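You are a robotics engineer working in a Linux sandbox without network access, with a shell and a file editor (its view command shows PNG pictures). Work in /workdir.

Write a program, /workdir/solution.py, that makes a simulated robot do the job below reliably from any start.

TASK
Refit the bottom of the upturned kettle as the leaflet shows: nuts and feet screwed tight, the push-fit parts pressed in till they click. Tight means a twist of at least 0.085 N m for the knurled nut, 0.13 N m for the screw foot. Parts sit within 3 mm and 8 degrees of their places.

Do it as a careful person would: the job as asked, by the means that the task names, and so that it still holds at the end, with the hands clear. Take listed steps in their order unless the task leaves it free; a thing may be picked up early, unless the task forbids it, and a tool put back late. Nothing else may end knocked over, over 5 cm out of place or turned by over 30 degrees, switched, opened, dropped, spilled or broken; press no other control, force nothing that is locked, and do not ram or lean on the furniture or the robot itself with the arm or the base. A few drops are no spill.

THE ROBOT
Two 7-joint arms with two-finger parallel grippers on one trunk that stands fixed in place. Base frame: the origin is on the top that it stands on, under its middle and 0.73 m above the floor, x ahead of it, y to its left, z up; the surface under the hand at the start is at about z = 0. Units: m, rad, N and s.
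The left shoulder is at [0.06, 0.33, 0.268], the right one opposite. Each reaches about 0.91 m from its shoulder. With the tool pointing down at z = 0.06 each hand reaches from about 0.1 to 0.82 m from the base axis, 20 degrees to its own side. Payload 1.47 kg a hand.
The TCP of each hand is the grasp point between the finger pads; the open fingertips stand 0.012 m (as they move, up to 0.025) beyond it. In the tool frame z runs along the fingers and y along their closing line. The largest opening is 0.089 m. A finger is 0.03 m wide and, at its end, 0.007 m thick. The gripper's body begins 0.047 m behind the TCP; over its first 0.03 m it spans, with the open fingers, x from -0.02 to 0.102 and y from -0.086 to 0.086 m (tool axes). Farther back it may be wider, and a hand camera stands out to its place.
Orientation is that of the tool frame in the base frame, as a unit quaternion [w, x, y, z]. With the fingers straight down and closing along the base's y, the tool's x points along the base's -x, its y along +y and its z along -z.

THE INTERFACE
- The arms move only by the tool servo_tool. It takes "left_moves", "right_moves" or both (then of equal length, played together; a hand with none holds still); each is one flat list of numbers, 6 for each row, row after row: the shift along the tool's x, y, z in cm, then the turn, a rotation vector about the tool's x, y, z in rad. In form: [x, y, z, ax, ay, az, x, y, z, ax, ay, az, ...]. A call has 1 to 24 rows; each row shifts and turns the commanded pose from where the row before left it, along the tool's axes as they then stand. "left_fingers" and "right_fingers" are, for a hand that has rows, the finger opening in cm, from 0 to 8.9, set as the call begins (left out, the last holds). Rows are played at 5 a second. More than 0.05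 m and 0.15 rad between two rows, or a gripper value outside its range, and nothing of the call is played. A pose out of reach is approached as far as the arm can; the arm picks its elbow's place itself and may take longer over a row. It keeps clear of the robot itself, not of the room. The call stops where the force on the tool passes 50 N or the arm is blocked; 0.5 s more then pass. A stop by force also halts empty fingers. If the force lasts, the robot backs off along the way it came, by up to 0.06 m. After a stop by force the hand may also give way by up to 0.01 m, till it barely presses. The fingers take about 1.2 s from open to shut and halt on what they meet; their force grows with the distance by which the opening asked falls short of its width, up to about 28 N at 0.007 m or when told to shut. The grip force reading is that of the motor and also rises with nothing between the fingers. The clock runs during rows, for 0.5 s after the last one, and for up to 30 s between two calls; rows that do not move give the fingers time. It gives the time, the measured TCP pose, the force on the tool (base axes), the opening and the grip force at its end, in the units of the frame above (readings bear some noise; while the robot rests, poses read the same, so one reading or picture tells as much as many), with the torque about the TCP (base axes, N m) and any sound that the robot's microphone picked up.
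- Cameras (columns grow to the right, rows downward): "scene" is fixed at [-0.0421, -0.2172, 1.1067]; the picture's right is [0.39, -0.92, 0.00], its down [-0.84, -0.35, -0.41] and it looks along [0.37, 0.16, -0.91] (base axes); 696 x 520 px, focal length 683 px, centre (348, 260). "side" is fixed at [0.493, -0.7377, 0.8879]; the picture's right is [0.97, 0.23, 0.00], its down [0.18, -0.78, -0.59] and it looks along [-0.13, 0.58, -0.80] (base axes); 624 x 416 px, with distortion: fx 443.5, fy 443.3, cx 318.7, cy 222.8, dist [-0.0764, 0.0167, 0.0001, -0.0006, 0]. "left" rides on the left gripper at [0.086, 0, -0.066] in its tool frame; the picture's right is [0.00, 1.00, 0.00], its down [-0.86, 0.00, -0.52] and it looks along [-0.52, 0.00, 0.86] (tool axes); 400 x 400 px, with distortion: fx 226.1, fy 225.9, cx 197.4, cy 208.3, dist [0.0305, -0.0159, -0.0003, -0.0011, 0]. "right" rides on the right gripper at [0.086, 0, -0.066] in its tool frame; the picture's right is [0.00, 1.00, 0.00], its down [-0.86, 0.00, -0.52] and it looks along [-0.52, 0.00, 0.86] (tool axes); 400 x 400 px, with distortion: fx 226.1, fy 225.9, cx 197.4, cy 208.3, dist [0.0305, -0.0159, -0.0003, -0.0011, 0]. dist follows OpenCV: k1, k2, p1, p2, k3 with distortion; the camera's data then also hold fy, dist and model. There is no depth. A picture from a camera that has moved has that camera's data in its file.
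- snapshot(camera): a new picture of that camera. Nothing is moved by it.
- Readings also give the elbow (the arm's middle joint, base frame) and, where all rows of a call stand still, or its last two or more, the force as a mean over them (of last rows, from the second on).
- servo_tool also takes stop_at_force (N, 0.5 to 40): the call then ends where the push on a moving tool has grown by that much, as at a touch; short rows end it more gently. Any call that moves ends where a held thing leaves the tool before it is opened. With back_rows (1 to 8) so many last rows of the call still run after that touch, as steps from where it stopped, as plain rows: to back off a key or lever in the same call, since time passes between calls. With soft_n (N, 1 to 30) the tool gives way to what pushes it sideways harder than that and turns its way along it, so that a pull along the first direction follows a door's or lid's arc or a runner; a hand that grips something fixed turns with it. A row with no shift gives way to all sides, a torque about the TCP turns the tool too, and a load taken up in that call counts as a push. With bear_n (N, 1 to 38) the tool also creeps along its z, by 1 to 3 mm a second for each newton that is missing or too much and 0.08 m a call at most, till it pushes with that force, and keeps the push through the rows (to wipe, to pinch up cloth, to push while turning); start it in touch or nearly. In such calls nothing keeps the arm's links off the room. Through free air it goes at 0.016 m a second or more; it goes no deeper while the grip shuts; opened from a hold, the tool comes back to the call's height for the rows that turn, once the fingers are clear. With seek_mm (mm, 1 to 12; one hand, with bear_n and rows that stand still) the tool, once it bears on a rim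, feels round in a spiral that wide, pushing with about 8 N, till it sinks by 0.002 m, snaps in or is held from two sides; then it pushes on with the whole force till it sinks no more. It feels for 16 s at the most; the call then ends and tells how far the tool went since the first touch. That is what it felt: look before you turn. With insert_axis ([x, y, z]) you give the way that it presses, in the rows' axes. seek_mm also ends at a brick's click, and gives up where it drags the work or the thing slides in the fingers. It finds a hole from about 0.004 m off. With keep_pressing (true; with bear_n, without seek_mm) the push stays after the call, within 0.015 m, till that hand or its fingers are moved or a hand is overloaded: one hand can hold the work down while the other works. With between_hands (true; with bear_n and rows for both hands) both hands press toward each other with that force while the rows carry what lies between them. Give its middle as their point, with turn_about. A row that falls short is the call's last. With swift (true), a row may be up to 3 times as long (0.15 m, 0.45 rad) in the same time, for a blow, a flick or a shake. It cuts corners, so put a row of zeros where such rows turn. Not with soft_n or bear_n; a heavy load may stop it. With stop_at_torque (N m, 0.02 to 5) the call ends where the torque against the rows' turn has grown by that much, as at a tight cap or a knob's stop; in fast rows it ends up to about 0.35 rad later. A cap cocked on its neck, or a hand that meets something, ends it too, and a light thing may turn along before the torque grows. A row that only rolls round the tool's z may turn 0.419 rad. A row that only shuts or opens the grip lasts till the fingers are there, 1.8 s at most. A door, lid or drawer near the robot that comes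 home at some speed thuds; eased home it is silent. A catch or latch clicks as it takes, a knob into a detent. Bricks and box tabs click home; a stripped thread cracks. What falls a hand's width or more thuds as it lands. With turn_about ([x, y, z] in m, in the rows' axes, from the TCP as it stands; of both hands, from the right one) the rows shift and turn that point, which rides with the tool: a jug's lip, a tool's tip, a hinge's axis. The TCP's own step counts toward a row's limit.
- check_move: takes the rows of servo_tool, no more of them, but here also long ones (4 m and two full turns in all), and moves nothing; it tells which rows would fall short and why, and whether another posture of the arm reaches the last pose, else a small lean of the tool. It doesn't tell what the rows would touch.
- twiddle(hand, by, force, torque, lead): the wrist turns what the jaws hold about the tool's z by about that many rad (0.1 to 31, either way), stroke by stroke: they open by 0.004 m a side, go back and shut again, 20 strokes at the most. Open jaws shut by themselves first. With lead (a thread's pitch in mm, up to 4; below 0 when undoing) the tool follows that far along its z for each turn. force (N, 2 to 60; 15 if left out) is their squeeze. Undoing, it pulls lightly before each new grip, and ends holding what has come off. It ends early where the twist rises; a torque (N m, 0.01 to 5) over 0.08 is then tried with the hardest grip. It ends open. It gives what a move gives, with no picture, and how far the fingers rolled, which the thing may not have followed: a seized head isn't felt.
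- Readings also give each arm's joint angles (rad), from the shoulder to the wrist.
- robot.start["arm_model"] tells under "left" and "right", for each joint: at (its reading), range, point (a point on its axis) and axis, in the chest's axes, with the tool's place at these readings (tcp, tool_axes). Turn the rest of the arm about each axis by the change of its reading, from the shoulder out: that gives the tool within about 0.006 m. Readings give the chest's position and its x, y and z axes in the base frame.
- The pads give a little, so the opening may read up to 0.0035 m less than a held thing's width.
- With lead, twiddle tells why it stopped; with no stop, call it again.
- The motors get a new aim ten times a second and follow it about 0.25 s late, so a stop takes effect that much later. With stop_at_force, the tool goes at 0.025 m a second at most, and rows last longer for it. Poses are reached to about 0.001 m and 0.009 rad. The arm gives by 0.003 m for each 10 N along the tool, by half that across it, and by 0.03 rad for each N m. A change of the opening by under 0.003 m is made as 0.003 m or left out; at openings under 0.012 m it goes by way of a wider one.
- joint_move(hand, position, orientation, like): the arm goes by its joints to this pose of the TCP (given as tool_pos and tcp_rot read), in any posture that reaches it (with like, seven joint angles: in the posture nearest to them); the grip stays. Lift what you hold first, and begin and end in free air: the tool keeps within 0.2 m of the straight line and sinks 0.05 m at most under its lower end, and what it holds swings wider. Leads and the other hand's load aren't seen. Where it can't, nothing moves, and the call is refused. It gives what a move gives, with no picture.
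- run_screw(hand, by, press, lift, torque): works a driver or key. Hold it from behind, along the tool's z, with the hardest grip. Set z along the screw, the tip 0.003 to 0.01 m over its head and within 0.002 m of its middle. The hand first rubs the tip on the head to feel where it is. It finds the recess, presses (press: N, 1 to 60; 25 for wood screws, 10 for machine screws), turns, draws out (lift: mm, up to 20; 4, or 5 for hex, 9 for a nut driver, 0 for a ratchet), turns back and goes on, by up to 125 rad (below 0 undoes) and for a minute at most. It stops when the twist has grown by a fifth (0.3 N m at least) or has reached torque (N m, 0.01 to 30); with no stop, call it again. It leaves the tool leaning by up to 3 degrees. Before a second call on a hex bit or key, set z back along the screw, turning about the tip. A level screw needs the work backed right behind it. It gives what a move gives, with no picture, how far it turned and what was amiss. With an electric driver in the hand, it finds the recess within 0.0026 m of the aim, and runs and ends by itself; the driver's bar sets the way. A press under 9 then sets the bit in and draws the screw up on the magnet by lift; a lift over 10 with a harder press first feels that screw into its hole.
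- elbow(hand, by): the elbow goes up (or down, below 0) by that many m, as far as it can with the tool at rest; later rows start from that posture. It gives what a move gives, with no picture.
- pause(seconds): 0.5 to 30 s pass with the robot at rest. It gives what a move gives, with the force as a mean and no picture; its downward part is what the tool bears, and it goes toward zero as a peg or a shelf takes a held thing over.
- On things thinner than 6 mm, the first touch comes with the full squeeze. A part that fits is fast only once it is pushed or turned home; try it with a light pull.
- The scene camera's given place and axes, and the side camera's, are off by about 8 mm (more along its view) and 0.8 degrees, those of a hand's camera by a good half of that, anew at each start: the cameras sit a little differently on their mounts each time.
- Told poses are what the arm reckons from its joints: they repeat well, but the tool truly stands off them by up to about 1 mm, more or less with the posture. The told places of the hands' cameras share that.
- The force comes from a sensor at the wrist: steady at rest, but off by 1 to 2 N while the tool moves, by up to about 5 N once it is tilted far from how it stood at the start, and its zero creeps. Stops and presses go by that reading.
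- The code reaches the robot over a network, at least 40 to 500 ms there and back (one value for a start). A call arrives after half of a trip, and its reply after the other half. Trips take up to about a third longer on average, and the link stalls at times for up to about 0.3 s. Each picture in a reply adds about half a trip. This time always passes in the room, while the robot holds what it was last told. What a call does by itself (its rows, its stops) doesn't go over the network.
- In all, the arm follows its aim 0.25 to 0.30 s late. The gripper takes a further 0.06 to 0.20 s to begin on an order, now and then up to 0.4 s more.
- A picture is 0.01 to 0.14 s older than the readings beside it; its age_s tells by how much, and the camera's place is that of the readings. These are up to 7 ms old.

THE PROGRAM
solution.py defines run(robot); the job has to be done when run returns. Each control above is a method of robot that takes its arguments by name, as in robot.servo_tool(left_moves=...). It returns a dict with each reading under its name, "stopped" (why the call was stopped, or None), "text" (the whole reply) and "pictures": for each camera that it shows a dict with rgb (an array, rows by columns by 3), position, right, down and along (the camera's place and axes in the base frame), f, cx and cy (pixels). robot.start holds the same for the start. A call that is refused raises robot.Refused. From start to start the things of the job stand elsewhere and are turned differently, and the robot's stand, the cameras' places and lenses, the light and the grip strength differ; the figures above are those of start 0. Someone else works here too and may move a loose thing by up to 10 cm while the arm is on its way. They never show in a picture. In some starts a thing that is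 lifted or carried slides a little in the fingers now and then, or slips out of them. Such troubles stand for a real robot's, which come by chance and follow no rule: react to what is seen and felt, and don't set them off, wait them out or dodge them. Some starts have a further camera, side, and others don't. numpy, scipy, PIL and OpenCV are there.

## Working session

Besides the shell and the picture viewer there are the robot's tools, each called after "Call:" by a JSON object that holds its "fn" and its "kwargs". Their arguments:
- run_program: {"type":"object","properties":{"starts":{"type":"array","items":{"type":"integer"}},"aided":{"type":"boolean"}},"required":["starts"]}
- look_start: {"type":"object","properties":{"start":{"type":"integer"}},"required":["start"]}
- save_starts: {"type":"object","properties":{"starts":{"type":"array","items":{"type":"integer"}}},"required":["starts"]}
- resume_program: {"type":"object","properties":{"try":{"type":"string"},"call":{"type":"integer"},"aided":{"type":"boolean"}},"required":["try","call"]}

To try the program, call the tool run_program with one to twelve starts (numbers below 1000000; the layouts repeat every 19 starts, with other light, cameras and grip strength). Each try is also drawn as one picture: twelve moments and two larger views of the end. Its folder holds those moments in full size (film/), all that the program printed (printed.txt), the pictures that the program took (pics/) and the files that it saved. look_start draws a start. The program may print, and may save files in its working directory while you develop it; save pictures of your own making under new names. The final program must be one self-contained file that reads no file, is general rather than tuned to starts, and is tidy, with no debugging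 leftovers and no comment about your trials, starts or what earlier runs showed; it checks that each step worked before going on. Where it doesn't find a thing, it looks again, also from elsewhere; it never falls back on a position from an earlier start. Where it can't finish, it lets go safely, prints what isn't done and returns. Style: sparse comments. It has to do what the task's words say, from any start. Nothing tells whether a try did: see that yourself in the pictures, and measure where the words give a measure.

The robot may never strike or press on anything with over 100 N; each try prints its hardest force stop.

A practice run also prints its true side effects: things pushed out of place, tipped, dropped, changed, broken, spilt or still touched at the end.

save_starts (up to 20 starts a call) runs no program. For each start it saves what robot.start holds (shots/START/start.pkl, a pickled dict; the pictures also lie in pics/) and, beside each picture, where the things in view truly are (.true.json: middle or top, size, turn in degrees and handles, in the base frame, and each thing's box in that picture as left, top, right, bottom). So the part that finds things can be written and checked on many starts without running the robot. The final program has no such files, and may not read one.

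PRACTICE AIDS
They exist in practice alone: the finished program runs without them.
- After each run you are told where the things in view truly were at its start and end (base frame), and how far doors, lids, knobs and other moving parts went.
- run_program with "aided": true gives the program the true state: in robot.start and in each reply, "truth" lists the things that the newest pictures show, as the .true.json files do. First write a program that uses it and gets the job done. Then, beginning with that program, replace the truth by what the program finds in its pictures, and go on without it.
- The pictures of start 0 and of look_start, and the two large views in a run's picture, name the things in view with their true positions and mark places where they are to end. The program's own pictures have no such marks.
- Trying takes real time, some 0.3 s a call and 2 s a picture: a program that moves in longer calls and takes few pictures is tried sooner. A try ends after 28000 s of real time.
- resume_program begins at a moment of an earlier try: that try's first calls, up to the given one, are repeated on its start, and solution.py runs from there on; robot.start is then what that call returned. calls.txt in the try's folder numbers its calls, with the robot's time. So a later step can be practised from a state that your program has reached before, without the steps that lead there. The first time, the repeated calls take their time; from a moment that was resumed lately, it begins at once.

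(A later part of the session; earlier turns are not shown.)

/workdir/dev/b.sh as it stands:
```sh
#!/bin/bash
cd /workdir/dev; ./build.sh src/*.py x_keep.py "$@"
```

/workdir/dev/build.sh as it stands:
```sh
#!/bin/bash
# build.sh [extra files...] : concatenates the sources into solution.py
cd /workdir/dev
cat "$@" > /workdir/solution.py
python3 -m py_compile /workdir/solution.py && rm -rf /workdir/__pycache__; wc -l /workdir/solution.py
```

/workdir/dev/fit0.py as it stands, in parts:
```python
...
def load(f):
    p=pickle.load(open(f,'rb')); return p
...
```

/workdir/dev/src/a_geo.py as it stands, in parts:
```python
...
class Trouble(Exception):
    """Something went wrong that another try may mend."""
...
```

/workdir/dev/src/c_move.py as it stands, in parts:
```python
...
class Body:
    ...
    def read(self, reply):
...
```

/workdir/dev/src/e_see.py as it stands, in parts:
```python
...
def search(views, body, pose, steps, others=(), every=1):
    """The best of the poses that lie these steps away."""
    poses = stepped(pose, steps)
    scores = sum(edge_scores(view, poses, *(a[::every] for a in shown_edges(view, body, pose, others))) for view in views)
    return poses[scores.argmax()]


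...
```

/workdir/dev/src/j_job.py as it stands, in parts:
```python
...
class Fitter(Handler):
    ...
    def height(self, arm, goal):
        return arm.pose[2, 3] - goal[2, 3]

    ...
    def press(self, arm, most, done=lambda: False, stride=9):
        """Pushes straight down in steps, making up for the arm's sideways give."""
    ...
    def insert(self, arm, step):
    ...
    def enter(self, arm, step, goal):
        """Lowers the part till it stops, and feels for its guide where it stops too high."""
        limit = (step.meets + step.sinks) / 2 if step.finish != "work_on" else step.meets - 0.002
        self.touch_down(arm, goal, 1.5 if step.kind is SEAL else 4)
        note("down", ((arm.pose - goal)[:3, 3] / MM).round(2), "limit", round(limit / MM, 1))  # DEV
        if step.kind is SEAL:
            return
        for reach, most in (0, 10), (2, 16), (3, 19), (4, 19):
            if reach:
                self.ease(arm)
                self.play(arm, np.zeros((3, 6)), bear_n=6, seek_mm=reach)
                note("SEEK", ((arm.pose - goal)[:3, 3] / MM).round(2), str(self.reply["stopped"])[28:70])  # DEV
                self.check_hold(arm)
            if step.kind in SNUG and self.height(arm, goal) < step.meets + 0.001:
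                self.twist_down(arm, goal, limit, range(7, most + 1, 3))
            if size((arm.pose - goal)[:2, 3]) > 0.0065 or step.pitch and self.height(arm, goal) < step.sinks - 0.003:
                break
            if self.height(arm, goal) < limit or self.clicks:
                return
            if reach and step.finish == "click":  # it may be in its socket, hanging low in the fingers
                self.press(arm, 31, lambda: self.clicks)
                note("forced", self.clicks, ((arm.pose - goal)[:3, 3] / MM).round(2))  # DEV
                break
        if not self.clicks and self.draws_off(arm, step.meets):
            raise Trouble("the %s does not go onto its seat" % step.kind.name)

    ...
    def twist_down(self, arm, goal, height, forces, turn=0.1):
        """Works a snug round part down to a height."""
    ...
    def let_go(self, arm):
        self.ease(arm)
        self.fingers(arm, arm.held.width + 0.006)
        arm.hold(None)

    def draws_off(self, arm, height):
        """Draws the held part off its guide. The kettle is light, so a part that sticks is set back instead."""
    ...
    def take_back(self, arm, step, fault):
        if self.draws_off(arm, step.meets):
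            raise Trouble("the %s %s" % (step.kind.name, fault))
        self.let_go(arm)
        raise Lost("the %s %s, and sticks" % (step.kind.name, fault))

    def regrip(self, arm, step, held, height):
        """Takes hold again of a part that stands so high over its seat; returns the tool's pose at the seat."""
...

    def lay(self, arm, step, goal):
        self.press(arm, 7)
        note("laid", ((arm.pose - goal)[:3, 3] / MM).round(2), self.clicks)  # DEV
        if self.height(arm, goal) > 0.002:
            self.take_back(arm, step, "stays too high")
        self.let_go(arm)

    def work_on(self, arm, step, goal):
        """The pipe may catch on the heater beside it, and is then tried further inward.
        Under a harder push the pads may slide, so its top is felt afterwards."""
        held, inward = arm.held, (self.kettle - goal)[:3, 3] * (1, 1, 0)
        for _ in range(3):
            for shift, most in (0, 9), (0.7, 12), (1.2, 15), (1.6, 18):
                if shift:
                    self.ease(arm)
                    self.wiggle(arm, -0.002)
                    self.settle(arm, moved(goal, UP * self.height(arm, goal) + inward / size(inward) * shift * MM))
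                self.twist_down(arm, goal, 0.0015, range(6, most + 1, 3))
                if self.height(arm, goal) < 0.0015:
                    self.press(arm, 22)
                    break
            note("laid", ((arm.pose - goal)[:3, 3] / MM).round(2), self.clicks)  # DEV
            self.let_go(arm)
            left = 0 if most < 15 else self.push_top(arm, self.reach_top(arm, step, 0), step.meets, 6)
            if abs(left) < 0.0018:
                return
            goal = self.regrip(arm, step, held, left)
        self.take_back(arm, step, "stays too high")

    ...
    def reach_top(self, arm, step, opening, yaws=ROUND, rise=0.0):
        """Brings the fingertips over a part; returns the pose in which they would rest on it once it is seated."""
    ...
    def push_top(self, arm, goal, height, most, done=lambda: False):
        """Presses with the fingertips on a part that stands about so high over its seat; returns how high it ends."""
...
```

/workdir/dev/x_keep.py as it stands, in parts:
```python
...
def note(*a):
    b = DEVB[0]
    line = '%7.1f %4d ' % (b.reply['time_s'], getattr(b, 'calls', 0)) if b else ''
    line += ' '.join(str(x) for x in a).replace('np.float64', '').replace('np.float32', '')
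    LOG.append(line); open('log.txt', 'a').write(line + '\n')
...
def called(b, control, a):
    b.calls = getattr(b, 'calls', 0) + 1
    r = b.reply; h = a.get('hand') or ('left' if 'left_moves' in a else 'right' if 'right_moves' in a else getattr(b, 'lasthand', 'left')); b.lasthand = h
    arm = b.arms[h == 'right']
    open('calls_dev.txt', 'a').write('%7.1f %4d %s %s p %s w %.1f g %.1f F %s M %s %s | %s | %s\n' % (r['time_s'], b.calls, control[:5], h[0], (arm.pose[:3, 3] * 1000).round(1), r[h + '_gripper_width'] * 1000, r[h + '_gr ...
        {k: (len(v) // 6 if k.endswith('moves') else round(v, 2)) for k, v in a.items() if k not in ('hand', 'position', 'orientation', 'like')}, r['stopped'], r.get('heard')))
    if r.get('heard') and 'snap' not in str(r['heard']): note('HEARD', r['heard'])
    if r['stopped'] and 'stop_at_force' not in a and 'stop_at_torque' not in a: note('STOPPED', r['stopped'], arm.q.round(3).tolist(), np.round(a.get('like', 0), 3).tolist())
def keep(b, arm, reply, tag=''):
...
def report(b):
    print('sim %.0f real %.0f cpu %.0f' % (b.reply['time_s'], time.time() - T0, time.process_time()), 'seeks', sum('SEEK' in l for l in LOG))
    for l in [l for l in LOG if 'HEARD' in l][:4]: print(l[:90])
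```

```bash
cd /workdir && grep -n "# DEV" dev/src/j_job.py | cut -c1-220; cat > /tmp/h1.py <<'E'
import glob,re,collections,numpy as np
H=collections.defaultdict(list)
for f in sorted(glob.glob('/workdir/runs/0[45][0158]_*/log.txt')):
    part=None
    for l in open(f):
        if '====' in l or 'STEP' in l: part=l.split(None,3)[-1].strip()
        if ' laid' in l or ' lay' in l: H[part].append((f[14:26],l.strip()))
for k,v in H.items(): print(k,len(v),v[:2])
E
python3 /tmp/h1.py; grep -n "control" -A14 runs/058_start126/log.txt | grep -v "scan\|found" | cut -c1-150 | tail -40
```

```text
40:            note("plan", step.kind.name, arm.name, "cost", round(plan.cost, 2), round(grasp.cost, 2), "lean", round(np.arccos(min(1, -plan.goal[2, 2])) / DEG), "final" if grasp.lay is None else grasp.lay[2, :3].round(
81:        note("pick", "width", round(arm.opening / MM, 1), "of", round(grasp.width / MM, 1), "off", ((inv(plan.goal) @ arm.pose)[:3, 3] / MM).round(2))  # DEV
93:        self.look(arm)  # DEV
108:        note("hand over", choices[best].round(2), round(costs[best], 2), giving[best].round(2), taking[best].round(2))  # DEV
116:        note("shown", ((inv(places[best]) @ pose)[:3, 3] / MM).round(1), (turn_of(inv(places[best]) @ pose) / DEG).round(1), round(agree, 2))  # DEV
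138:        note("put", (placed.middle / MM).round(1), "drop", round((plan.goal @ arm.held.pose - placed.pose)[2, 3] / MM, 1), "lean", round(np.arccos(min(1, -plan.goal[2, 2])) / DEG), round(plan.cost, 2))  # DEV
202:        note("in hand", ((best - pose)[:3, 3] @ arm.pose[:3, :3] / MM).round(2), (turn_of(best @ inv(pose)) @ arm.pose[:3, :3] / DEG).round(1), round(agree, 2))  # DEV
230:        note("over", ((arm.pose - goal)[:3, 3] / MM).round(2))  # DEV
239:        note("down", ((arm.pose - goal)[:3, 3] / MM).round(2), "limit", round(limit / MM, 1))  # DEV
246:                note("SEEK", ((arm.pose - goal)[:3, 3] / MM).round(2), str(self.reply["stopped"])[28:70])  # DEV
256:                note("forced", self.clicks, ((arm.pose - goal)[:3, 3] / MM).round(2))  # DEV
270:            note("work", most, ((arm.pose - goal)[:3, 3] / MM).round(2), (arm.force - self.zero).round(1))  # DEV
285:            note("draw", round(rise / MM), (arm.force - self.zero).round(1))  # DEV
314:        note("laid", ((arm.pose - goal)[:3, 3] / MM).round(2), self.clicks)  # DEV
333:            note("laid", ((arm.pose - goal)[:3, 3] / MM).round(2), self.clicks)  # DEV
344:        note("clicked", self.clicks, ((arm.pose - goal)[:3, 3] / MM).round(2), (arm.force - self.zero).round(1))  # DEV
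374:        note("top", ((arm.pose - goal)[:3, 3] / MM).round(2))  # DEV
377:        note("top pressed", round(left / MM, 2), (arm.force - self.zero).round(1), round(arm.opening / MM, 1))  # DEV
399:        note("seal lean", round(np.arccos(pose[2, 2]) / DEG), round(agree, 2))  # DEV
413:        note("gripped", round(arm.opening / MM, 1), (arm.force - self.zero).round(1), arm.torque)  # DEV
415:        note("levelled", ((arm.pose - level)[:3, 3] / MM).round(2), round(arm.opening / MM, 1), (arm.force - self.zero).round(1), arm.torque)  # DEV
436:                note("flat", round(left / MM, 1))  # DEV
470:        note("arc", round(first / DEG), round(last / DEG), "height", round(self.height(arm, goal) / MM, 2))  # DEV
498:            note("stroke", slowly, round(turned / 2 / np.pi, 2), "twist", round(twist, 3), "w", round(arm.opening / MM, 1), (arm.force - self.zero).round(1), bool(self.reply["stopped"]))  # DEV
536:                note("STEP", step.kind.name)  # DEV
545:                note("TROUBLE", trouble)  # DEV
568:    watch(fitter)  # DEV
583:    report(fitter)  # DEV
ceramic spacer 86 [('040_start76/', '178.7   87 laid [0.1  0.72 0.2 ] 0'), ('040_start76/', '233.1  120 laid [-0.14  0.28  0.5 ] 0')]
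thermal cut-out 43 [('040_start76/', '272.2  152 laid [ 0.73 -0.14 -0.7 ] 0'), ('040_start78/', '255.7  149 laid [ 0.41 -0.25 -0.7 ] 0')]
steam pipe 43 [('040_start76/', '491.3  320 laid [ 0.09 -0.17 -1.  ] 0'), ('040_start78/', '538.0  351 laid [ 0.32 -0.62 -0.8 ] 0')]
kettle control 45 [('040_start76/', '644.1  438 laid [-0.08 -0.4  -0.9 ] 0'), ('040_start78/', '711.2  468 laid [ 0.47 -0.15 -0.6 ] 0')]
bottom cover 39 [('040_start76/', '1472.7 1037 laid [ 0.27 -0.2   0.1 ] 0'), ('040_start78/', '1464.2 1032 laid [ 0.16 -0.2   0.  ] 0')]
159-  475.7  289 down [ 0.18 -0.15  0.4 ] limit 3.1
160-  480.2  294 clicked 1 [-0.12 -0.05 -0.8 ] [-5.3 -3.8 27. ]
161-  486.7  301 [v048 right real 643 cpu 93]
162-  486.7  301 kettle [455.88 -68.79] -89.86 0.6
163-  486.7  301 STEP steam pipe
--
167-  493.7  305 decide 1 False [(1.31, 'steam pipe', [0.0, 0.0, 1.0]), (0.95, 'steam pipe', [0.0, 1.0, 0.0])]
168-  493.7  305 plan steam pipe left cost 0.99 0.58 lean 0 final [527.1 226.9  13. ] [0. 0. 1.]
169-  502.1  310 pick width 11.6 of 12.0 off [-0.04 -0.35  0.18]
170-  503.3  312 [v050 left real 660 cpu 95]
171-  509.5  317 [v051 left real 669 cpu 96]
172-  509.5  317 kettle [455.53 -68.97] -89.49 0.7
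173-  512.5  320 [v052 left real 673 cpu 96]
174-  512.5  320 kettle [455.42 -68.59] -89.48 0.65
175-  518.6  325 over [ 0.11 -0.3  17.3 ]
176-  520.8  326 down [ 0.01 -0.5  -1.2 ] limit 10.7
177-  525.3  331 laid [ 0.01 -0.1  -1.5 ] 0
178-  532.9  339 [v053 left real 699 cpu 97]
179-  532.9  339 kettle [455.18 -68.52] -89.71 0.69
180-  532.9  339 STEP pilot light
--
220:  686.0  428 STEP kettle control
221:  686.0  428 plan kettle control right cost 0.97 0.43 lean 0 final [507.3 159.9  14.6] [0. 0. 1.]
222-  693.2  433 [v065 right real 950 cpu 121]
224:  693.2  433 decide 1 False [(1.11, 'kettle control', [0.0, 0.0, 1.0])]
225:  693.2  433 plan kettle control right cost 0.83 0.43 lean 0 final [507.3 161.1  14.6] [0. 0. 1.]
226-  703.2  439 pick width 22.0 of 21.8 off [-0.01  0.79  0.63]
227-  704.3  441 [v066 right real 959 cpu 123]
228-  711.0  446 [v067 right real 967 cpu 124]
229-  711.0  446 kettle [455.37 -67.95] -90.35 0.65
230-  713.9  449 [v068 right real 971 cpu 124]
231-  713.9  449 kettle [455.54 -68.13] -90.4 0.62
232-  719.9  454 over [-0.27  0.37 13.2 ]
233-  721.8  455 down [ 0.33  0.07 -0.7 ] limit 4.8
234-  722.7  456 laid [ 0.53  0.17 -0.7 ] 0
235-  727.2  461 [v069 right real 985 cpu 124]
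236-  727.2  461 kettle [455.85 -68.05] -90.42 0.6
237-  727.2  461 STEP knurled nut
238-  727.2  461 plan knurled nut right cost 1.97 1.43 lean 0 final [209.7 -53.4   5.3] [0. 0. 1.]
239-  732.1  465 [v070 right real 989 cpu 125]
```

```bash
cd /workdir && cat > /tmp/h1.py <<'E'
import glob,re,collections,numpy as np,sys
H=collections.defaultdict(list)
for f in sorted(glob.glob('/workdir/runs/0[3-9][0-9]_*/log.txt')):
    part=None; seq=[]
    for l in open(f):
        if 'STEP' in l:
            if part==sys.argv[1] and any('SEEK' in s or 'TROU' in s for s in seq): print(f[14:26],' | '.join(seq))
            part=l.split(None,3)[-1].strip(); seq=[]
        m=re.search(r' (laid|down|SEEK) \[(.*?)\]',l)
        if m:
            v=np.array(m[2].split(),float); seq.append('%s %s'%(m[1],v.round(1).tolist()))
            if m[1]=='laid': H[part].append(v[2])
        if 'TROUBLE' in l: seq.append('TROU '+l[22:50].strip())
for k,v in H.items(): print(k,len(v),np.percentile(v,[0,5,25,50,75,95,100]).round(1))
E
python3 /tmp/h1.py "kettle control"; python3 /tmp/h1.py "bottom cover" | head -30 | cut -c1-400
```

```text
033_start6/l TROU he fingers did not close on
039_start45/ down [0.6, 0.3, 9.4] | SEEK [-0.3, 1.0, -1.3] | laid [-0.3, 1.0, -1.3]
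040_start84/ down [0.5, 0.6, 10.4] | SEEK [-0.5, -0.3, -0.8] | laid [-0.4, -0.2, -0.9]
041_start104 down [0.3, -0.3, 11.3] | SEEK [0.1, -0.9, 0.6] | laid [0.4, -0.6, 0.6]
041_start105 TROU he fingers did not close on
041_start105 TROU he fingers did not close on
041_start105 TROU he fingers did not close on
041_start105 TROU he fingers did not close on
041_start105 TROU he fingers did not close on
041_start109 down [0.6, -0.4, 2.9] | laid [0.6, -0.3, 2.7] | TROU he kettle control stays too
041_start109 down [0.3, -0.2, 3.2] | laid [0.5, -0.2, 2.9] | TROU he kettle control stays too
041_start109 down [0.4, 0.2, 6.8] | SEEK [1.1, 0.8, 6.6] | SEEK [2.2, 2.3, 6.6] | SEEK [-3.6, 1.5, 7.3] | laid [-3.1, 0.7, 7.3] | TROU he kettle control stays too
041_start109 TROU he kettle control slipped ou
041_start109 down [-0.1, 0.3, 3.2] | laid [0.2, 0.6, 3.0] | TROU he kettle control stays too
055_start114 down [0.1, 0.1, 9.6] | SEEK [1.2, 0.0, -0.8] | laid [1.2, 0.1, -0.9]
055_start121 down [0.5, 0.5, 9.8] | SEEK [0.6, -0.5, -0.6] | laid [0.7, -0.3, -0.6]
055_start122 TROU he fingers did not close on
055_start123 TROU he kettle control slipped ou
055_start123 TROU he kettle control does not c
055_start123 TROU o way to take the kettle con
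055_start123 TROU o way to take the kettle con
055_start123 TROU he fingers met something on
058_start130 down [0.3, 0.6, 9.9] | SEEK [-0.4, 0.0, -0.9] | laid [-0.4, 0.0, -0.9]
ceramic spacer 143 [-1.  -0.5 -0.1  0.3  0.6  1.3  1.6]
thermal cut-out 66 [-1.  -0.9 -0.6 -0.4 -0.1  0.5  1.1]
steam pipe 68 [-2.9 -1.4 -1.  -0.9 -0.7  0.1  5.5]
kettle control 70 [-1.7 -1.1 -0.9 -0.8 -0.6  2.8  7.3]
bottom cover 58 [-0.2 -0.1  0.1  0.3  0.4  1.4  4. ]
035_start9/l TROU topped (right hand): the hel | TROU he bottom cover slipped out
040_start83/ TROU topped (right hand): the hel | TROU he bottom cover slipped out
040_start84/ down [-0.1, 0.1, 17.2] | SEEK [-1.4, 0.8, 4.0] | laid [-1.4, 0.7, 4.0] | TROU he bottom cover stays too hi
040_start89/ TROU topped (right hand): the hel | TROU he bottom cover slipped out
040_start92/ down [0.9, -0.2, 2.9] | laid [0.6, -0.2, 2.7] | TROU he bottom cover stays too hi
041_start104 TROU topped (right hand): the hel | TROU he bottom cover slipped out
055_start114 TROU topped (right hand): the hel | TROU he bottom cover slipped out
055_start122 down [-0.3, -0.4, 14.8] | SEEK [-0.9, -1.2, 1.4] | laid [-0.7, -1.6, 1.4]
056_start114 TROU he bottom cover slipped out
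ceramic spacer 143 [-1.  -0.5 -0.1  0.3  0.6  1.3  1.6]
thermal cut-out 66 [-1.  -0.9 -0.6 -0.4 -0.1  0.5  1.1]
steam pipe 68 [-2.9 -1.4 -1.  -0.9 -0.7  0.1  5.5]
kettle control 70 [-1.7 -1.1 -0.9 -0.8 -0.6  2.8  7.3]
bottom cover 58 [-0.2 -0.1  0.1  0.3  0.4  1.4  4. ]
```

```bash
cd /workdir && cat runs/059_start144/printed.txt | tail -5; cat runs/059_start144/pics/$(ls runs/059_start144/pics | grep json | tail -1) | tr -d ' \n' | cut -c1-600; echo; python3 - <<'E'
for r in ('144','138'):
    L=[l.split() for l in open(f'/workdir/runs/059_start{r}/calls.txt')]
    s='';t0=0
    import itertools
    out=[]
    for k,g in itertools.groupby(L,key=lambda l:l[3]):
        g=list(g); c={'servo_tool':'s','pause':'p','snapshot':'V','joint_move':'J'}.get(k,k)
        out.append(c+(str(len(g)) if len(g)>1 else ''))
    print(r,''.join(out).replace('pV','V'))
E
grep -h "stop_at_force': 4" runs/058_start12[6-9]/calls_dev.txt | sed 's/.* F \[\(.*\)\] M.*} | \(.\{0,60\}\).*/\1 \2/' | head -20
```

```text
Tightened to (N m): knurled nut 0.18, knurled nut 0.15, screw foot 0.24, screw foot 0.30, screw foot 0.28
All parts are fitted.
{"position":[0.5143,0.0532,0.3049],"right":[0.7051,-0.7091,0.0015],"down":[-0.6081,-0.6037,0.5156],"along":[-0.3647,-0.3644,-0.8568],"f":226.1,"cx":197.4,"cy":208.3,"fy":225.9,"dist":[0.0305,-0.0159,-0.0003,-0.0011,0],"model":"radial","age_s":0.11}

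144 JVJVJ2VJ2VJ2VJVJ2VJ2VJ2VJVJVJ2VsJVs6pJ2VsVsps7VsJ2Vs7J2VsVs4ps7VsJ2Vs4J2VsVs4ps5VsJ3Vs6J2Vs7J2Vs7J2VsVsps8VsJ2Vs5J2Vs5J2Vs7J2Vs7J2Vs5J2VsVs4ps10VsJ2Vs4J2Vs7JVs4J2VsVs4ps14VsJ2VJ3Vs4J2Vs7J2Vs4J2Vs7J2Vs7J2VsVs3ps23VsJ2Vs4J2VsVs4ps6VJ2Vs7J2VsVs4ps135VsJ2Vs7J2VsVs4ps132VsJ2Vs5J2VsVs4ps7JVs2ps16ps17VsJ2VJ2Vs5J2Vs6JVs7J2VsVsps8VJVsJ2Vs7J2Vsps7VsJ4Vs7J2VsVsps46VsJ2Vs7J2Vs7J2Vs4J2VsVs2ps47VsJ2Vs6J2VsVs4ps46VsJ2Vs4J2VsVs4ps8VsJ3Vs7J2VsVs4ps11VJ
138 JVJVJ2VJ2VJVJVJ2VJ2VJ2VJVsJ2Vs7J2VsVs4ps6VsJ2Vs7J2VsVsps6VsJ2Vs7J2VsVsps5VsJ3VsJVsJ2Vs6J3Vs7J4Vs5J2VsVs2ps11VsJ2Vs4JsJVsJVsJVsJ3Vs7J4Vs8J2Vs4J2VsVs3ps11VsJ2Vs7J2Vs5JVs7J2VsVs3ps17VsJ2Vs7J2Vs5J2Vs7J2VsVs4ps27JVsps9Vs2J2Vs5J2VsVsps5VJ2Vs5J2VsVs4ps137VsJ2Vs4J2Vs7JVs5J2VsVsps122VsJ2Vs5J2VsVs2ps7JVs3ps18ps18VsJ2Vs7J2Vs5J2Vs4J2Vs7J2Vs5J2VsVs4ps8VJ2VsJ2VJ2VJ2Vs7J2Vs4ps7VsJ2Vs5J2VsVs4ps46VsJ2Vs7J2VsVs4ps42VsJ3Vs5J2VsVs3ps41VsJ2Vs4J2VsVsps10VsJ2Vs5J2VsVsps22VJ
-0.3 -0.1 -0.1 stopped in row 4 (right hand): the force on the tool changed
-0.2 -0.4  0.9 stopped in row 11 (right hand): the force on the tool change
-0.1 -0.4  1.1 stopped in row 4 (right hand): the force on the tool changed
 0.2 -0.1  0.9 stopped in row 5 (right hand): the force on the tool changed
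 0.5 -0.3  0.5 stopped in row 4 (right hand): the force on the tool changed
-0.2 -0.4  2.9 None | None
 1.3 -0.3 -1.4 stopped in row 4 (right hand): the force on the tool changed
0.2 0.5 2.9 None | None
 0.2 -0.6 -0.1 stopped in row 4 (right hand): the force on the tool changed
-0.1 -0.4 -2.2 stopped in row 4 (right hand): the force on the tool changed
-0.4 -0.6  0.6 stopped in row 5 (right hand): the force on the tool changed
-0.3 -0.9  0.8 stopped in row 8 (right hand): the force on the tool changed
 0.8 -0.6  0.8 stopped in row 6 (left hand): the force on the tool changed 
 1.6 -1.7  0.8 stopped in row 5 (left hand): the force on the tool changed 
 0.7 -0.4  1.2 stopped in row 6 (left hand): the force on the tool changed 
 0.8 -0.6  1.  stopped in row 5 (left hand): the force on the tool changed 
 0.2 -1.2  1.4 stopped in row 4 (right hand): the force on the tool changed
-0.5  0.3  0.7 stopped in row 11 (left hand): the force on the tool changed
 0.4 -0.3  0.9 stopped in row 11 (right hand): the force on the tool change
0.3 0.1 0.2 stopped in row 4 (left hand): the force on the tool changed 
```

```bash
cd /workdir && cat > /tmp/h2.py <<'E'
import glob,pickle,collections,numpy as np
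Z=collections.defaultdict(list)
for r in sorted(glob.glob('/workdir/runs/05[58]_*')):
    last={}
    for f in sorted(glob.glob(r+'/v*.pkl'))[-60::3]:
        p=pickle.load(open(f,'rb'))
        for t in p['truth'] or []:
            if t['middle'][2]>0.15 and t['middle'][2]<0.2: last[t['name']]=t
    for k,t in last.items(): Z[k].append(t['middle'][2])
print(t)
for k,v in Z.items(): print(k,sorted(collections.Counter(v).items()))
E
python3 /tmp/h2.py; cat > /tmp/h3.py <<'E'
import glob,re,collections,numpy as np,sys
for f in sorted(glob.glob('/workdir/runs/0[45][0158]_*/log.txt')):
    part=None; seq=[]
    for l in open(f):
        if 'STEP' in l:
            if part==sys.argv[1] and len(seq)>int(sys.argv[2]): print(f[14:26],' | '.join(seq))
            part=l.split(None,3)[-1].strip(); seq=[]
        m=re.search(r' (laid|down|SEEK|work \d+|clicked \d|forced \d|top) \[(.*?)\](.*)',l)
        if m:
            v=np.array(m[2].split(),float); F=re.search(r'\[(.*?)\]',m[3]); seq.append('%s %.1f'%(m[1],v[2])+(' F%.0f'%float(F[1].split()[2]) if F and 'SEEK' not in m[1] else ''))
        if 'top pressed' in l: seq.append(l[13:].strip())
        if 'TROUBLE' in l or 'STOPPED' in l: seq.append(l[13:60].strip())
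E
python3 /tmp/h3.py "pilot light" 0 | cut -c1-260
```

```text
040_start76/ down 4.1 | work 7 4.1 F6 | clicked 1 -1.7 F12
040_start78/ down 5.5 | work 7 5.5 F5 | work 10 5.0 F10 | SEEK 5.1 | work 7 5.1 F5 | work 10 5.0 F8 | work 13 4.6 F12 | work 16 3.7 F14 | clicked 1 -1.1 F18
040_start79/ down 4.6 | work 7 4.5 F5 | clicked 1 -1.4 F14
040_start80/ down 6.3 | work 7 5.6 F5 | work 10 5.0 F10 | SEEK 5.0 | work 7 5.0 F6 | work 10 4.9 F10 | work 13 4.3 F13 | clicked 1 0.1 F15
040_start81/ down 4.9 | work 7 5.0 F6 | work 10 4.5 F8 | SEEK 3.4 | clicked 1 -1.4 F15
040_start83/ down 5.0 | work 7 4.9 F6 | work 10 3.8 F8 | clicked 1 -0.5 F14
040_start84/ STOPPED stopped (left hand): the held thing lef | TROUBLE stopped (left hand): the held thing lef | TROUBLE the pilot light slipped out
040_start84/ down 5.2 | work 7 5.0 F6 | work 10 4.5 F9 | SEEK 4.5 | work 7 4.5 F6 | work 10 4.5 F9 | work 13 4.2 F12 | work 16 3.9 F15 | clicked 1 -1.2 F23
040_start85/ down 5.3 | work 7 5.2 F6 | work 10 4.4 F8 | SEEK 4.4 | work 7 4.4 F8 | work 10 4.2 F9 | work 13 4.2 F12 | work 16 3.8 F14 | clicked 1 -2.7 F20
040_start87/ down 5.3 | work 7 5.2 F6 | work 10 4.5 F9 | SEEK 3.7 | work 7 3.7 F7 | clicked 1 0.7 F16
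040_start89/ down 5.7 | work 7 5.3 F7 | work 10 4.6 F10 | SEEK 3.6 | clicked 1 -1.2 F14
040_start92/ down 4.2 | work 7 4.2 F6 | clicked 1 -1.6 F14
040_start93/ down 5.2 | work 7 5.1 F6 | work 10 4.7 F8 | clicked 1 -0.7 F19
041_start100 down 4.7 | work 7 4.6 F5 | clicked 1 -0.8 F9
041_start101 down 4.8 | work 7 4.8 F7 | work 10 4.3 F8 | clicked 1 -1.1 F17
041_start104 down 5.4 | work 7 5.1 F6 | work 10 4.5 F10 | SEEK 4.1 | work 7 4.1 F8 | work 10 4.1 F9 | work 13 4.0 F12 | clicked 1 -4.2 F20
041_start105 down 5.1 | work 7 5.3 F6 | work 10 4.6 F9 | SEEK 4.4 | work 7 4.4 F8 | work 10 4.3 F10 | work 13 4.1 F13 | clicked 1 -5.0 F22
041_start107 down 4.1 | work 7 4.1 F6 | clicked 1 -1.2 F10
041_start109 down 6.1 | work 7 6.1 F5 | work 10 5.3 F8 | SEEK 4.8 | work 7 4.8 F5 | work 10 4.9 F8 | work 13 4.8 F12 | work 16 3.8 F15 | clicked 1 -4.7 F25
041_start110 down 5.4 | work 7 5.4 F6 | work 10 4.9 F9 | SEEK 4.4 | work 7 4.4 F8 | work 10 4.4 F9 | work 13 4.2 F12 | clicked 0 -3.6 F29 | top 4.8 | top pressed 0.68 [-0.4  1.4 21.2] 0.0
041_start96/ down 4.6 | work 7 4.6 F6 | work 10 3.6 F9 | clicked 1 -0.7 F13
055_start114 down 4.8 | work 7 4.8 F5 | work 10 3.2 F9 | clicked 1 -0.9 F11
055_start115 down 5.7 | work 7 5.0 F6 | work 10 4.5 F9 | SEEK 4.2 | work 7 4.2 F8 | work 10 4.0 F9 | clicked 0 -4.5 F25 | top 4.6 | top pressed -0.02 [-1.   0.3 21. ] 0.0
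055_start116 down 5.1 | work 7 5.0 F6 | work 10 3.8 F9 | clicked 1 -0.8 F12
055_start117 down 5.0 | work 7 5.0 F7 | work 10 4.6 F9 | SEEK 3.0 | clicked 1 -0.8 F16
055_start118 down 5.0 | work 7 4.9 F7 | work 10 4.3 F10 | clicked 1 -1.1 F19
055_start119 down 5.2 | work 7 5.1 F6 | work 10 4.4 F8 | clicked 1 -0.7 F16
055_start120 down 4.9 | work 7 4.6 F6 | clicked 1 -0.8 F14
055_start121 down 5.3 | work 7 4.9 F7 | work 10 4.5 F9 | SEEK 3.1 | clicked 1 -1.3 F18
055_start122 STOPPED stopped in row 2 (left hand): the held | STOPPED stopped in row 1 (left hand): the held | down 5.1 | work 7 4.8 F5 | work 10 4.4 F8 | SEEK 4.2 | work 7 4.2 F6 | work 10 4.1 F10 | clicked 1 -1.5 F17
055_start123 down 5.9 | work 7 5.5 F7 | work 10 4.8 F9 | SEEK 3.6 | clicked 1 -0.4 F17
055_start124 down 5.2 | work 7 5.1 F6 | work 10 3.9 F9 | clicked 1 -0.7 F14
055_start125 down 4.7 | work 7 4.8 F5 | work 10 4.0 F8 | clicked 1 -0.8 F12
058_start126 down 5.4 | work 7 5.0 F6 | work 10 4.4 F9 | SEEK 3.2 | clicked 1 -0.5 F16
058_start127 down 4.6 | work 7 4.6 F6 | work 10 3.7 F8 | clicked 1 -0.9 F12
058_start128 down 4.7 | work 7 4.8 F6 | clicked 1 -1.7 F14
058_start129 down 5.9 | work 7 4.8 F6 | work 10 4.4 F9 | clicked 1 -1.6 F17
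058_start130 down 5.2 | work 7 5.2 F6 | work 10 4.6 F9 | SEEK 4.7 | work 7 4.7 F6 | work 10 4.5 F9 | work 13 3.8 F12 | clicked 1 -1.7 F19
058_start131 down 4.7 | work 7 4.7 F6 | work 10 4.4 F9 | clicked 1 -0.9 F12
058_start132 down 4.9 | work 7 4.9 F5 | work 10 4.0 F11 | clicked 1 -0.7 F16
058_start133 down 5.1 | work 7 5.1 F5 | work 10 4.6 F9 | clicked 1 -3.3 F22
058_start134 STOPPED stopped (left hand): the held thing lef | TROUBLE stopped (left hand): the held thing lef | TROUBLE the pilot light slipped out
058_start134 down 5.4 | work 7 5.4 F6 | work 10 4.9 F8 | SEEK 4.7 | work 7 4.7 F7 | work 10 4.4 F8 | work 13 4.2 F12 | clicked 1 -1.1 F20
058_start135 down 5.0 | work 7 5.0 F6 | work 10 4.3 F9 | clicked 1 -0.2 F13
058_start137 down 4.9 | work 7 5.0 F7 | work 10 4.5 F10 | SEEK 2.9 | clicked 1 -0.9 F16Traceback (most recent call last):
  File "/tmp/h2.py", line 8, in <module>
    if t['middle'][2]>0.15 and t['middle'][2]<0.2: last[t['name']]=t
       ~^^^^^^^^^^
KeyError: 'middle'
```

```bash
cd /workdir && sed -i "s/if t\['middle'\]\[2\]>0.15/if 'middle' in t and t['middle'][2]>0.15/" /tmp/h2.py && python3 /tmp/h2.py 2>&1 | cut -c1-250; python3 - <<'E'
import pickle,glob
p=pickle.load(open(sorted(glob.glob('/workdir/runs/058_start126/v*.pkl'))[-1],'rb'))
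print(p['truth'][:2])
E
```

```text
{'name': 'screw foot', 'centre': [0.351, -0.049, 0.197], 'size': [0.019, 0.019, 0.014], 'yaw': -62.0, 'tilt': 0, 'foot_top_z': [0.19, 0.204]}
[{'name': 'thermal cut-out', 'centre': [0.455, -0.068, 0.161], 'size': [0.018, 0.018, 0.013], 'yaw': -134.0, 'tilt': 0, 'foot_top_z': [0.154, 0.167]}, {'name': 'kettle control', 'centre': [0.455, -0.069, 0.182], 'size': [0.028, 0.086, 0.029], 'yaw': 90.0, 'tilt': 0, 'foot_top_z': [0.168, 0.197]}]
```

```bash
cd /workdir && sed -i "s/middle/centre/g; s/Z\[k\].append(t\['centre'\]\[2\])/Z[k].append((t['centre'][2],t['tilt']))/" /tmp/h2.py && python3 /tmp/h2.py 2>&1 | cut -c1-250; grep -h "STOPPED.*force" runs/0[3-5]*/log.txt | cut -c1-140; for p in "vent cap" "switch paddle" "red link" "blue link" "switch arm"; do echo $p; python3 /tmp/h3.py "$p" 0 | grep "top\|F[34]" | cut -c1-330; done
```

```text
{'name': 'switch paddle', 'centre': [0.404, -0.109, 0.179], 'size': [0.02, 0.02, 0.012], 'yaw': -1.0, 'tilt': 0, 'foot_top_z': [0.173, 0.185]}
thermal cut-out [((0.161, 0), 23)]
kettle control [((0.182, 0), 22)]
ceramic spacer [((0.161, 0), 23)]
steam pipe [((0.167, 0), 18), ((0.167, 1), 5)]
coupler seal [((0.177, 0), 19), ((0.178, 0), 2), ((0.178, 1), 1)]
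knurled nut [((0.177, 0), 21), ((0.178, 0), 1)]
red link [((0.166, 0), 23)]
blue link [((0.166, 0), 23)]
pilot light [((0.166, 0), 16), ((0.166, 1), 3), ((0.166, 2), 3), ((0.166, 5), 1)]
switch arm [((0.167, 0), 22)]
bottom cover [((0.177, 0), 21)]
screw foot [((0.197, 0), 21)]
switch paddle [((0.179, 0), 21)]
  857.2  607 STOPPED stopped (left hand): the force on the tool passed its limit at 72 N (the readings are from after the stop); the command
  859.5  608 STOPPED stopped (left hand): the force on the tool passed its limit at 62 N (the readings are from after the stop); the command
  862.1  609 STOPPED stopped (left hand): the force on the tool passed its limit at 80 N (the readings are from after the stop); the command
  864.8  610 STOPPED stopped (left hand): the force on the tool passed its limit at 80 N (the readings are from after the stop); the command
  867.4  611 STOPPED stopped (left hand): the force on the tool passed its limit at 128 N (the readings are from after the stop); the comman
  870.3  612 STOPPED stopped (left hand): the force on the tool passed its limit at 61 N (the readings are from after the stop); the command
  872.9  613 STOPPED stopped (left hand): the force on the tool passed its limit at 87 N (the readings are from after the stop); the command
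  867.7  615 STOPPED stopped (left hand): the force on the tool passed its limit at 186 N (the readings are from after the stop); the comman
  870.1  616 STOPPED stopped (left hand): the force on the tool passed its limit at 65 N (the readings are from after the stop); the command
  872.5  617 STOPPED stopped (left hand): the force on the tool passed its limit at 76 N (the readings are from after the stop); the command
  874.8  618 STOPPED stopped (left hand): the force on the tool passed its limit at 81 N (the readings are from after the stop); the command
  877.3  619 STOPPED stopped (left hand): the force on the tool passed its limit at 84 N (the readings are from after the stop); the command
  880.0  620 STOPPED stopped (left hand): the force on the tool passed its limit at 75 N (the readings are from after the stop); the command
  882.9  621 STOPPED stopped (left hand): the force on the tool passed its limit at 63 N (the readings are from after the stop); the command
 1316.3  840 STOPPED stopped (right hand): the force on the tool passed its limit at 50 N (the readings are from after the stop); the comman
 1420.2  896 STOPPED stopped (left hand): the force on the tool passed its limit at 50 N (the readings are from after the stop); the command
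  837.5  560 STOPPED stopped (left hand): the force on the tool passed its limit at 128 N (the readings are from after the stop); the comman
  839.5  561 STOPPED stopped (left hand): the force on the tool passed its limit at 50 N (the readings are from after the stop); the command
  841.5  562 STOPPED stopped (left hand): the force on the tool passed its limit at 50 N (the readings are from after the stop); the command
  897.0  599 STOPPED stopped (left hand): the force on the tool passed its limit at 114 N (the readings are from after the stop); the comman
 2091.1 1221 STOPPED stopped in row 1 (left hand): the force on the tool passed its limit at 50 N (the readings are from after the stop); th
  280.5  139 STOPPED stopped in row 1 (left hand): the force on the tool passed its limit at 50 N (the readings are from after the stop); th
 1744.3   33 STOPPED stopped in row 1 (right hand): the force on the tool passed its limit at 50 N (the readings are from after the stop); t
vent cap
switch paddle
040_start84/ STOPPED stopped (left hand): the held thing lef | TROUBLE stopped (left hand): the held thing lef | TROUBLE the switch paddle slipped out
040_start84/ STOPPED stopped (left hand): the held thing lef | TROUBLE stopped (left hand): the held thing lef | TROUBLE the switch paddle slipped out
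058_start128 STOPPED stopped (left hand): the held thing lef | TROUBLE stopped (left hand): the held thing lef | TROUBLE the switch paddle slipped out
red link
040_start79/ STOPPED stopped (left hand): the held thing lef | TROUBLE stopped (left hand): the held thing lef | TROUBLE the red link slipped out
040_start89/ STOPPED stopped (right hand): the held thing le | TROUBLE stopped (right hand): the held thing le | TROUBLE the red link slipped out
040_start89/ STOPPED stopped (right hand): the held thing le | TROUBLE stopped (right hand): the held thing le | TROUBLE the red link slipped out
040_start89/ down 0.5 | clicked 1 -0.8 F30
058_start133 STOPPED stopped (left hand): the held thing lef | TROUBLE stopped (left hand): the held thing lef | TROUBLE the red link slipped out
058_start134 STOPPED stopped (left hand): the held thing lef | TROUBLE stopped (left hand): the held thing lef | TROUBLE the red link slipped out
blue link
040_start78/ STOPPED stopped (right hand): the held thing le | TROUBLE stopped (right hand): the held thing le | TROUBLE the blue link slipped out
058_start133 STOPPED stopped (left hand): the held thing lef | TROUBLE stopped (left hand): the held thing lef | TROUBLE the blue link slipped out
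058_start134 STOPPED stopped (left hand): the held thing lef | TROUBLE stopped (left hand): the held thing lef | TROUBLE the blue link slipped out
switch arm
058_start137 STOPPED stopped (right hand): the held thing le | TROUBLE stopped (right hand): the held thing le | TROUBLE the switch arm slipped out
```

```bash
cd /workdir && cat > /tmp/cs.py <<'E'
import sys,itertools
for r in sys.argv[2:]:
    L=[l.split() for l in open(f'/workdir/runs/{r}/calls.txt')]
    t={int(l[0]):float(l[1]) for l in L}; prev=None
    print(r)
    for k,g in itertools.groupby(L,key=lambda l:l[3]):
        g=list(g)
        if k=='servo_tool' and prev=='pause' and int(sys.argv[1])<=len(g)<35:
            print('  ',g[0][0],g[0][1],' '.join('%.1f'%(t[int(l[0])]-t[int(l[0])-1]) for l in g))
        prev=k
E
python3 /tmp/cs.py 4 059_start144 059_start138 059_start145; cp /tmp/cs.py /tmp/h[123].py dev/tools/
```

```text
059_start144
   64 159.9 3.4 1.2 1.2 1.2 1.2 1.4 1.7
   97 217.4 3.6 1.2 1.2 1.3 1.3 1.5 1.7
   127 265.0 1.9 1.2 1.4 1.4 1.9
   177 355.2 2.1 1.3 1.3 1.3 1.2 1.2 2.0 1.9
   249 491.3 2.1 1.3 1.3 1.2 1.3 1.3 1.2 1.3 1.4 2.0
   300 588.0 2.4 1.4 1.3 1.2 1.2 1.3 1.3 1.2 1.2 1.3 1.2 1.3 1.6 1.8
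   382 734.1 1.9 1.3 1.3 1.9 1.2 1.2 1.8 1.3 1.3 17.5 1.8 1.3 1.9 1.2 1.4 1.9 1.2 1.2 1.2 1.3 1.5 1.6 1.8
   428 821.8 2.3 1.2 1.3 1.2 2.1 1.6
   776 1468.6 1.7 1.9 1.8 1.7 1.5 1.2 1.9
   789 1490.2 1.9 1.4 1.3 1.2 1.8 1.3 1.3 1.8 1.3 1.8 1.2 1.8 1.3 1.4 1.5 1.4
   806 1515.3 1.9 1.2 1.3 1.2 1.3 1.2 1.3 1.2 1.3 1.2 1.2 1.3 1.2 1.3 1.2 1.7 1.6
   868 1625.1 2.1 1.3 1.3 1.3 1.1 1.2 1.7 1.8
   899 1676.3 2.9 1.3 1.2 1.2 1.2 1.4 1.7
   1161 2248.1 2.2 1.2 1.3 1.2 1.3 1.4 1.3 1.6
   1196 2303.9 2.0 1.2 1.2 1.3 1.2 1.3 1.3 1.2 1.2 1.7 1.7
059_start138
   60 146.1 3.2 1.1 1.2 1.1 1.7 1.5
   89 190.9 1.7 19.2 1.1 1.1 1.6 1.5
   118 255.6 1.7 1.2 1.1 1.3 1.8
   179 365.4 2.1 1.1 1.1 1.2 1.1 1.1 1.2 1.1 1.1 1.4 1.7
   260 513.4 2.0 1.1 1.1 1.2 1.1 1.1 1.2 1.1 1.1 1.4 1.7
   315 604.0 1.9 1.1 1.1 1.2 1.1 1.1 1.8 1.1 1.1 1.1 1.2 1.1 1.1 1.1 1.2 1.3 1.7
   378 700.7 1.8 1.2 1.1 1.7 1.2 1.8 1.1 1.2 17.3 1.7 1.2 1.7 1.1 1.2 1.7 1.1 1.1 1.2 1.1 1.1 1.2 1.1 1.1 1.1 1.6 1.5 1.6
   410 758.8 1.8 1.2 1.1 1.1 1.2 1.1 1.1 1.5 1.5
   441 805.9 2.1 1.1 1.1 1.6 1.5
   789 1416.2 1.6 1.8 1.4 1.6 1.4 1.1 1.4
   803 1436.8 1.9 1.2 1.1 1.7 1.2 1.7 1.1 1.8 1.1 1.7 1.2 1.1 1.1 1.6 1.3 1.3 1.4 1.3
   822 1462.8 1.7 1.1 1.2 1.1 1.1 1.2 1.1 1.1 1.1 1.2 1.1 1.1 1.1 1.2 1.1 1.1 1.6 1.5
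   903 1590.6 2.0 1.1 1.2 1.1 1.1 1.1 1.9 1.7
   946 1673.1 2.6 1.2 1.1 1.1 1.2 1.9 1.5
   1176 2165.3 2.1 1.1 1.1 1.1 1.2 1.1 1.1 1.2 1.5 1.5
   1207 2212.9 1.6 1.1 1.2 1.9 1.9 1.2 1.1 17.5 1.7 1.2 1.7 1.1 1.7 1.2 1.7 1.1 1.2 1.1 1.1 1.2 1.8 1.6
059_start145
   58 120.2 3.2 0.8 0.8 0.9 0.8 0.8 1.6 1.4
   86 153.8 3.0 0.9 0.8 0.8 0.8 1.2 1.6
   120 194.0 1.6 0.8 0.8 0.8 1.3 1.4
   178 274.2 1.7 0.9 0.8 0.8 0.8 1.1 1.0 1.4
   238 358.4 1.5 0.9 0.8 0.8 0.9 0.8 0.8 0.8 1.6 1.4
   273 399.7 1.8 0.8 0.8 0.9 0.8 1.4 0.8 1.4 0.9 0.8 1.4 1.0 1.1 1.0 0.8 0.8 0.9 0.8 0.8 1.5 0.8 0.9 0.8 0.8 0.8 0.9 0.8 0.8 0.8 0.8 1.0 1.5
   372 522.2 1.5 0.8 0.9 1.4 0.8 1.4 0.8 0.8 0.9 17.2 1.4 0.8 1.4 0.8 1.5 0.8 0.8 1.4 0.9 0.8 0.8 0.8 0.8 0.8 0.9 0.8 0.8 1.0 2.2
   425 598.3 1.1 17.8 0.9 0.8 1.8 0.9 1.2 0.8 1.0
```

```bash
cd /workdir && python3 - <<'E'
import sys
sys.path.insert(0,'dev'); from ed import sub
s=open('dev/src/j_job.py').read()
i=s.index('    def lay(self'); j=s.index('    def work_on(')
print(s[i:j])
sub('j_job.py',
(s[i:j],'''    def lay(self, arm, step, goal):
        """A part that seems too high and sticks may only hang low in the fingers, so its top is felt."""
        self.press(arm, 7)
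        note("laid", ((arm.pose - goal)[:3, 3] / MM).round(2), self.clicks)  # DEV
        held, high = arm.held, self.height(arm, goal) > 0.002
        if high and self.draws_off(arm, step.meets):
            raise Trouble("the %s stays too high" % step.kind.name)
        self.let_go(arm)
        if high:
            left = self.push_top(arm, self.reach_top(arm, step, 0.007 * (step.kind is SPACER)), step.meets, 8)
            if left > 0.0015:
                self.regrip(arm, step, held, left)
                self.take_back(arm, step, "stays too high")

'''),
('''                self.twist_down(arm, goal, limit, range(7, most + 1, 3))
''','''                self.twist_down(arm, goal, limit, range(7, most + 1, 3))
            elif not reach:
                self.press(arm, 5, lambda: self.height(arm, goal) < limit)
'''))
E
sed -i "s/if 'HEARD' in l\]/if 'HEARD' in l or 'passed its limit' in l]/; s/if r\['stopped'\] and 'stop_at_force' not in a and 'stop_at_torque' not in a:/if r['stopped'] and ('stop_at_force' not in a and 'stop_at_torque' not in a or 'its limit' in r['stopped']):/" dev/x_keep.py; grep -n "its limit" dev/x_keep.py | cut -c1-120; dev/b.sh
```

```text
    def lay(self, arm, step, goal):
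        self.press(arm, 7)
        note("laid", ((arm.pose - goal)[:3, 3] / MM).round(2), self.clicks)  # DEV
        if self.height(arm, goal) > 0.002:
            self.take_back(arm, step, "stays too high")
        self.let_go(arm)


18:    if r['stopped'] and ('stop_at_force' not in a and 'stop_at_torque' not in a or 'its limit' in r['stopped']): note
29:    for l in [l for l in LOG if 'HEARD' in l or 'passed its limit' in l][:4]: print(l[:90])
2497 /workdir/solution.py
```

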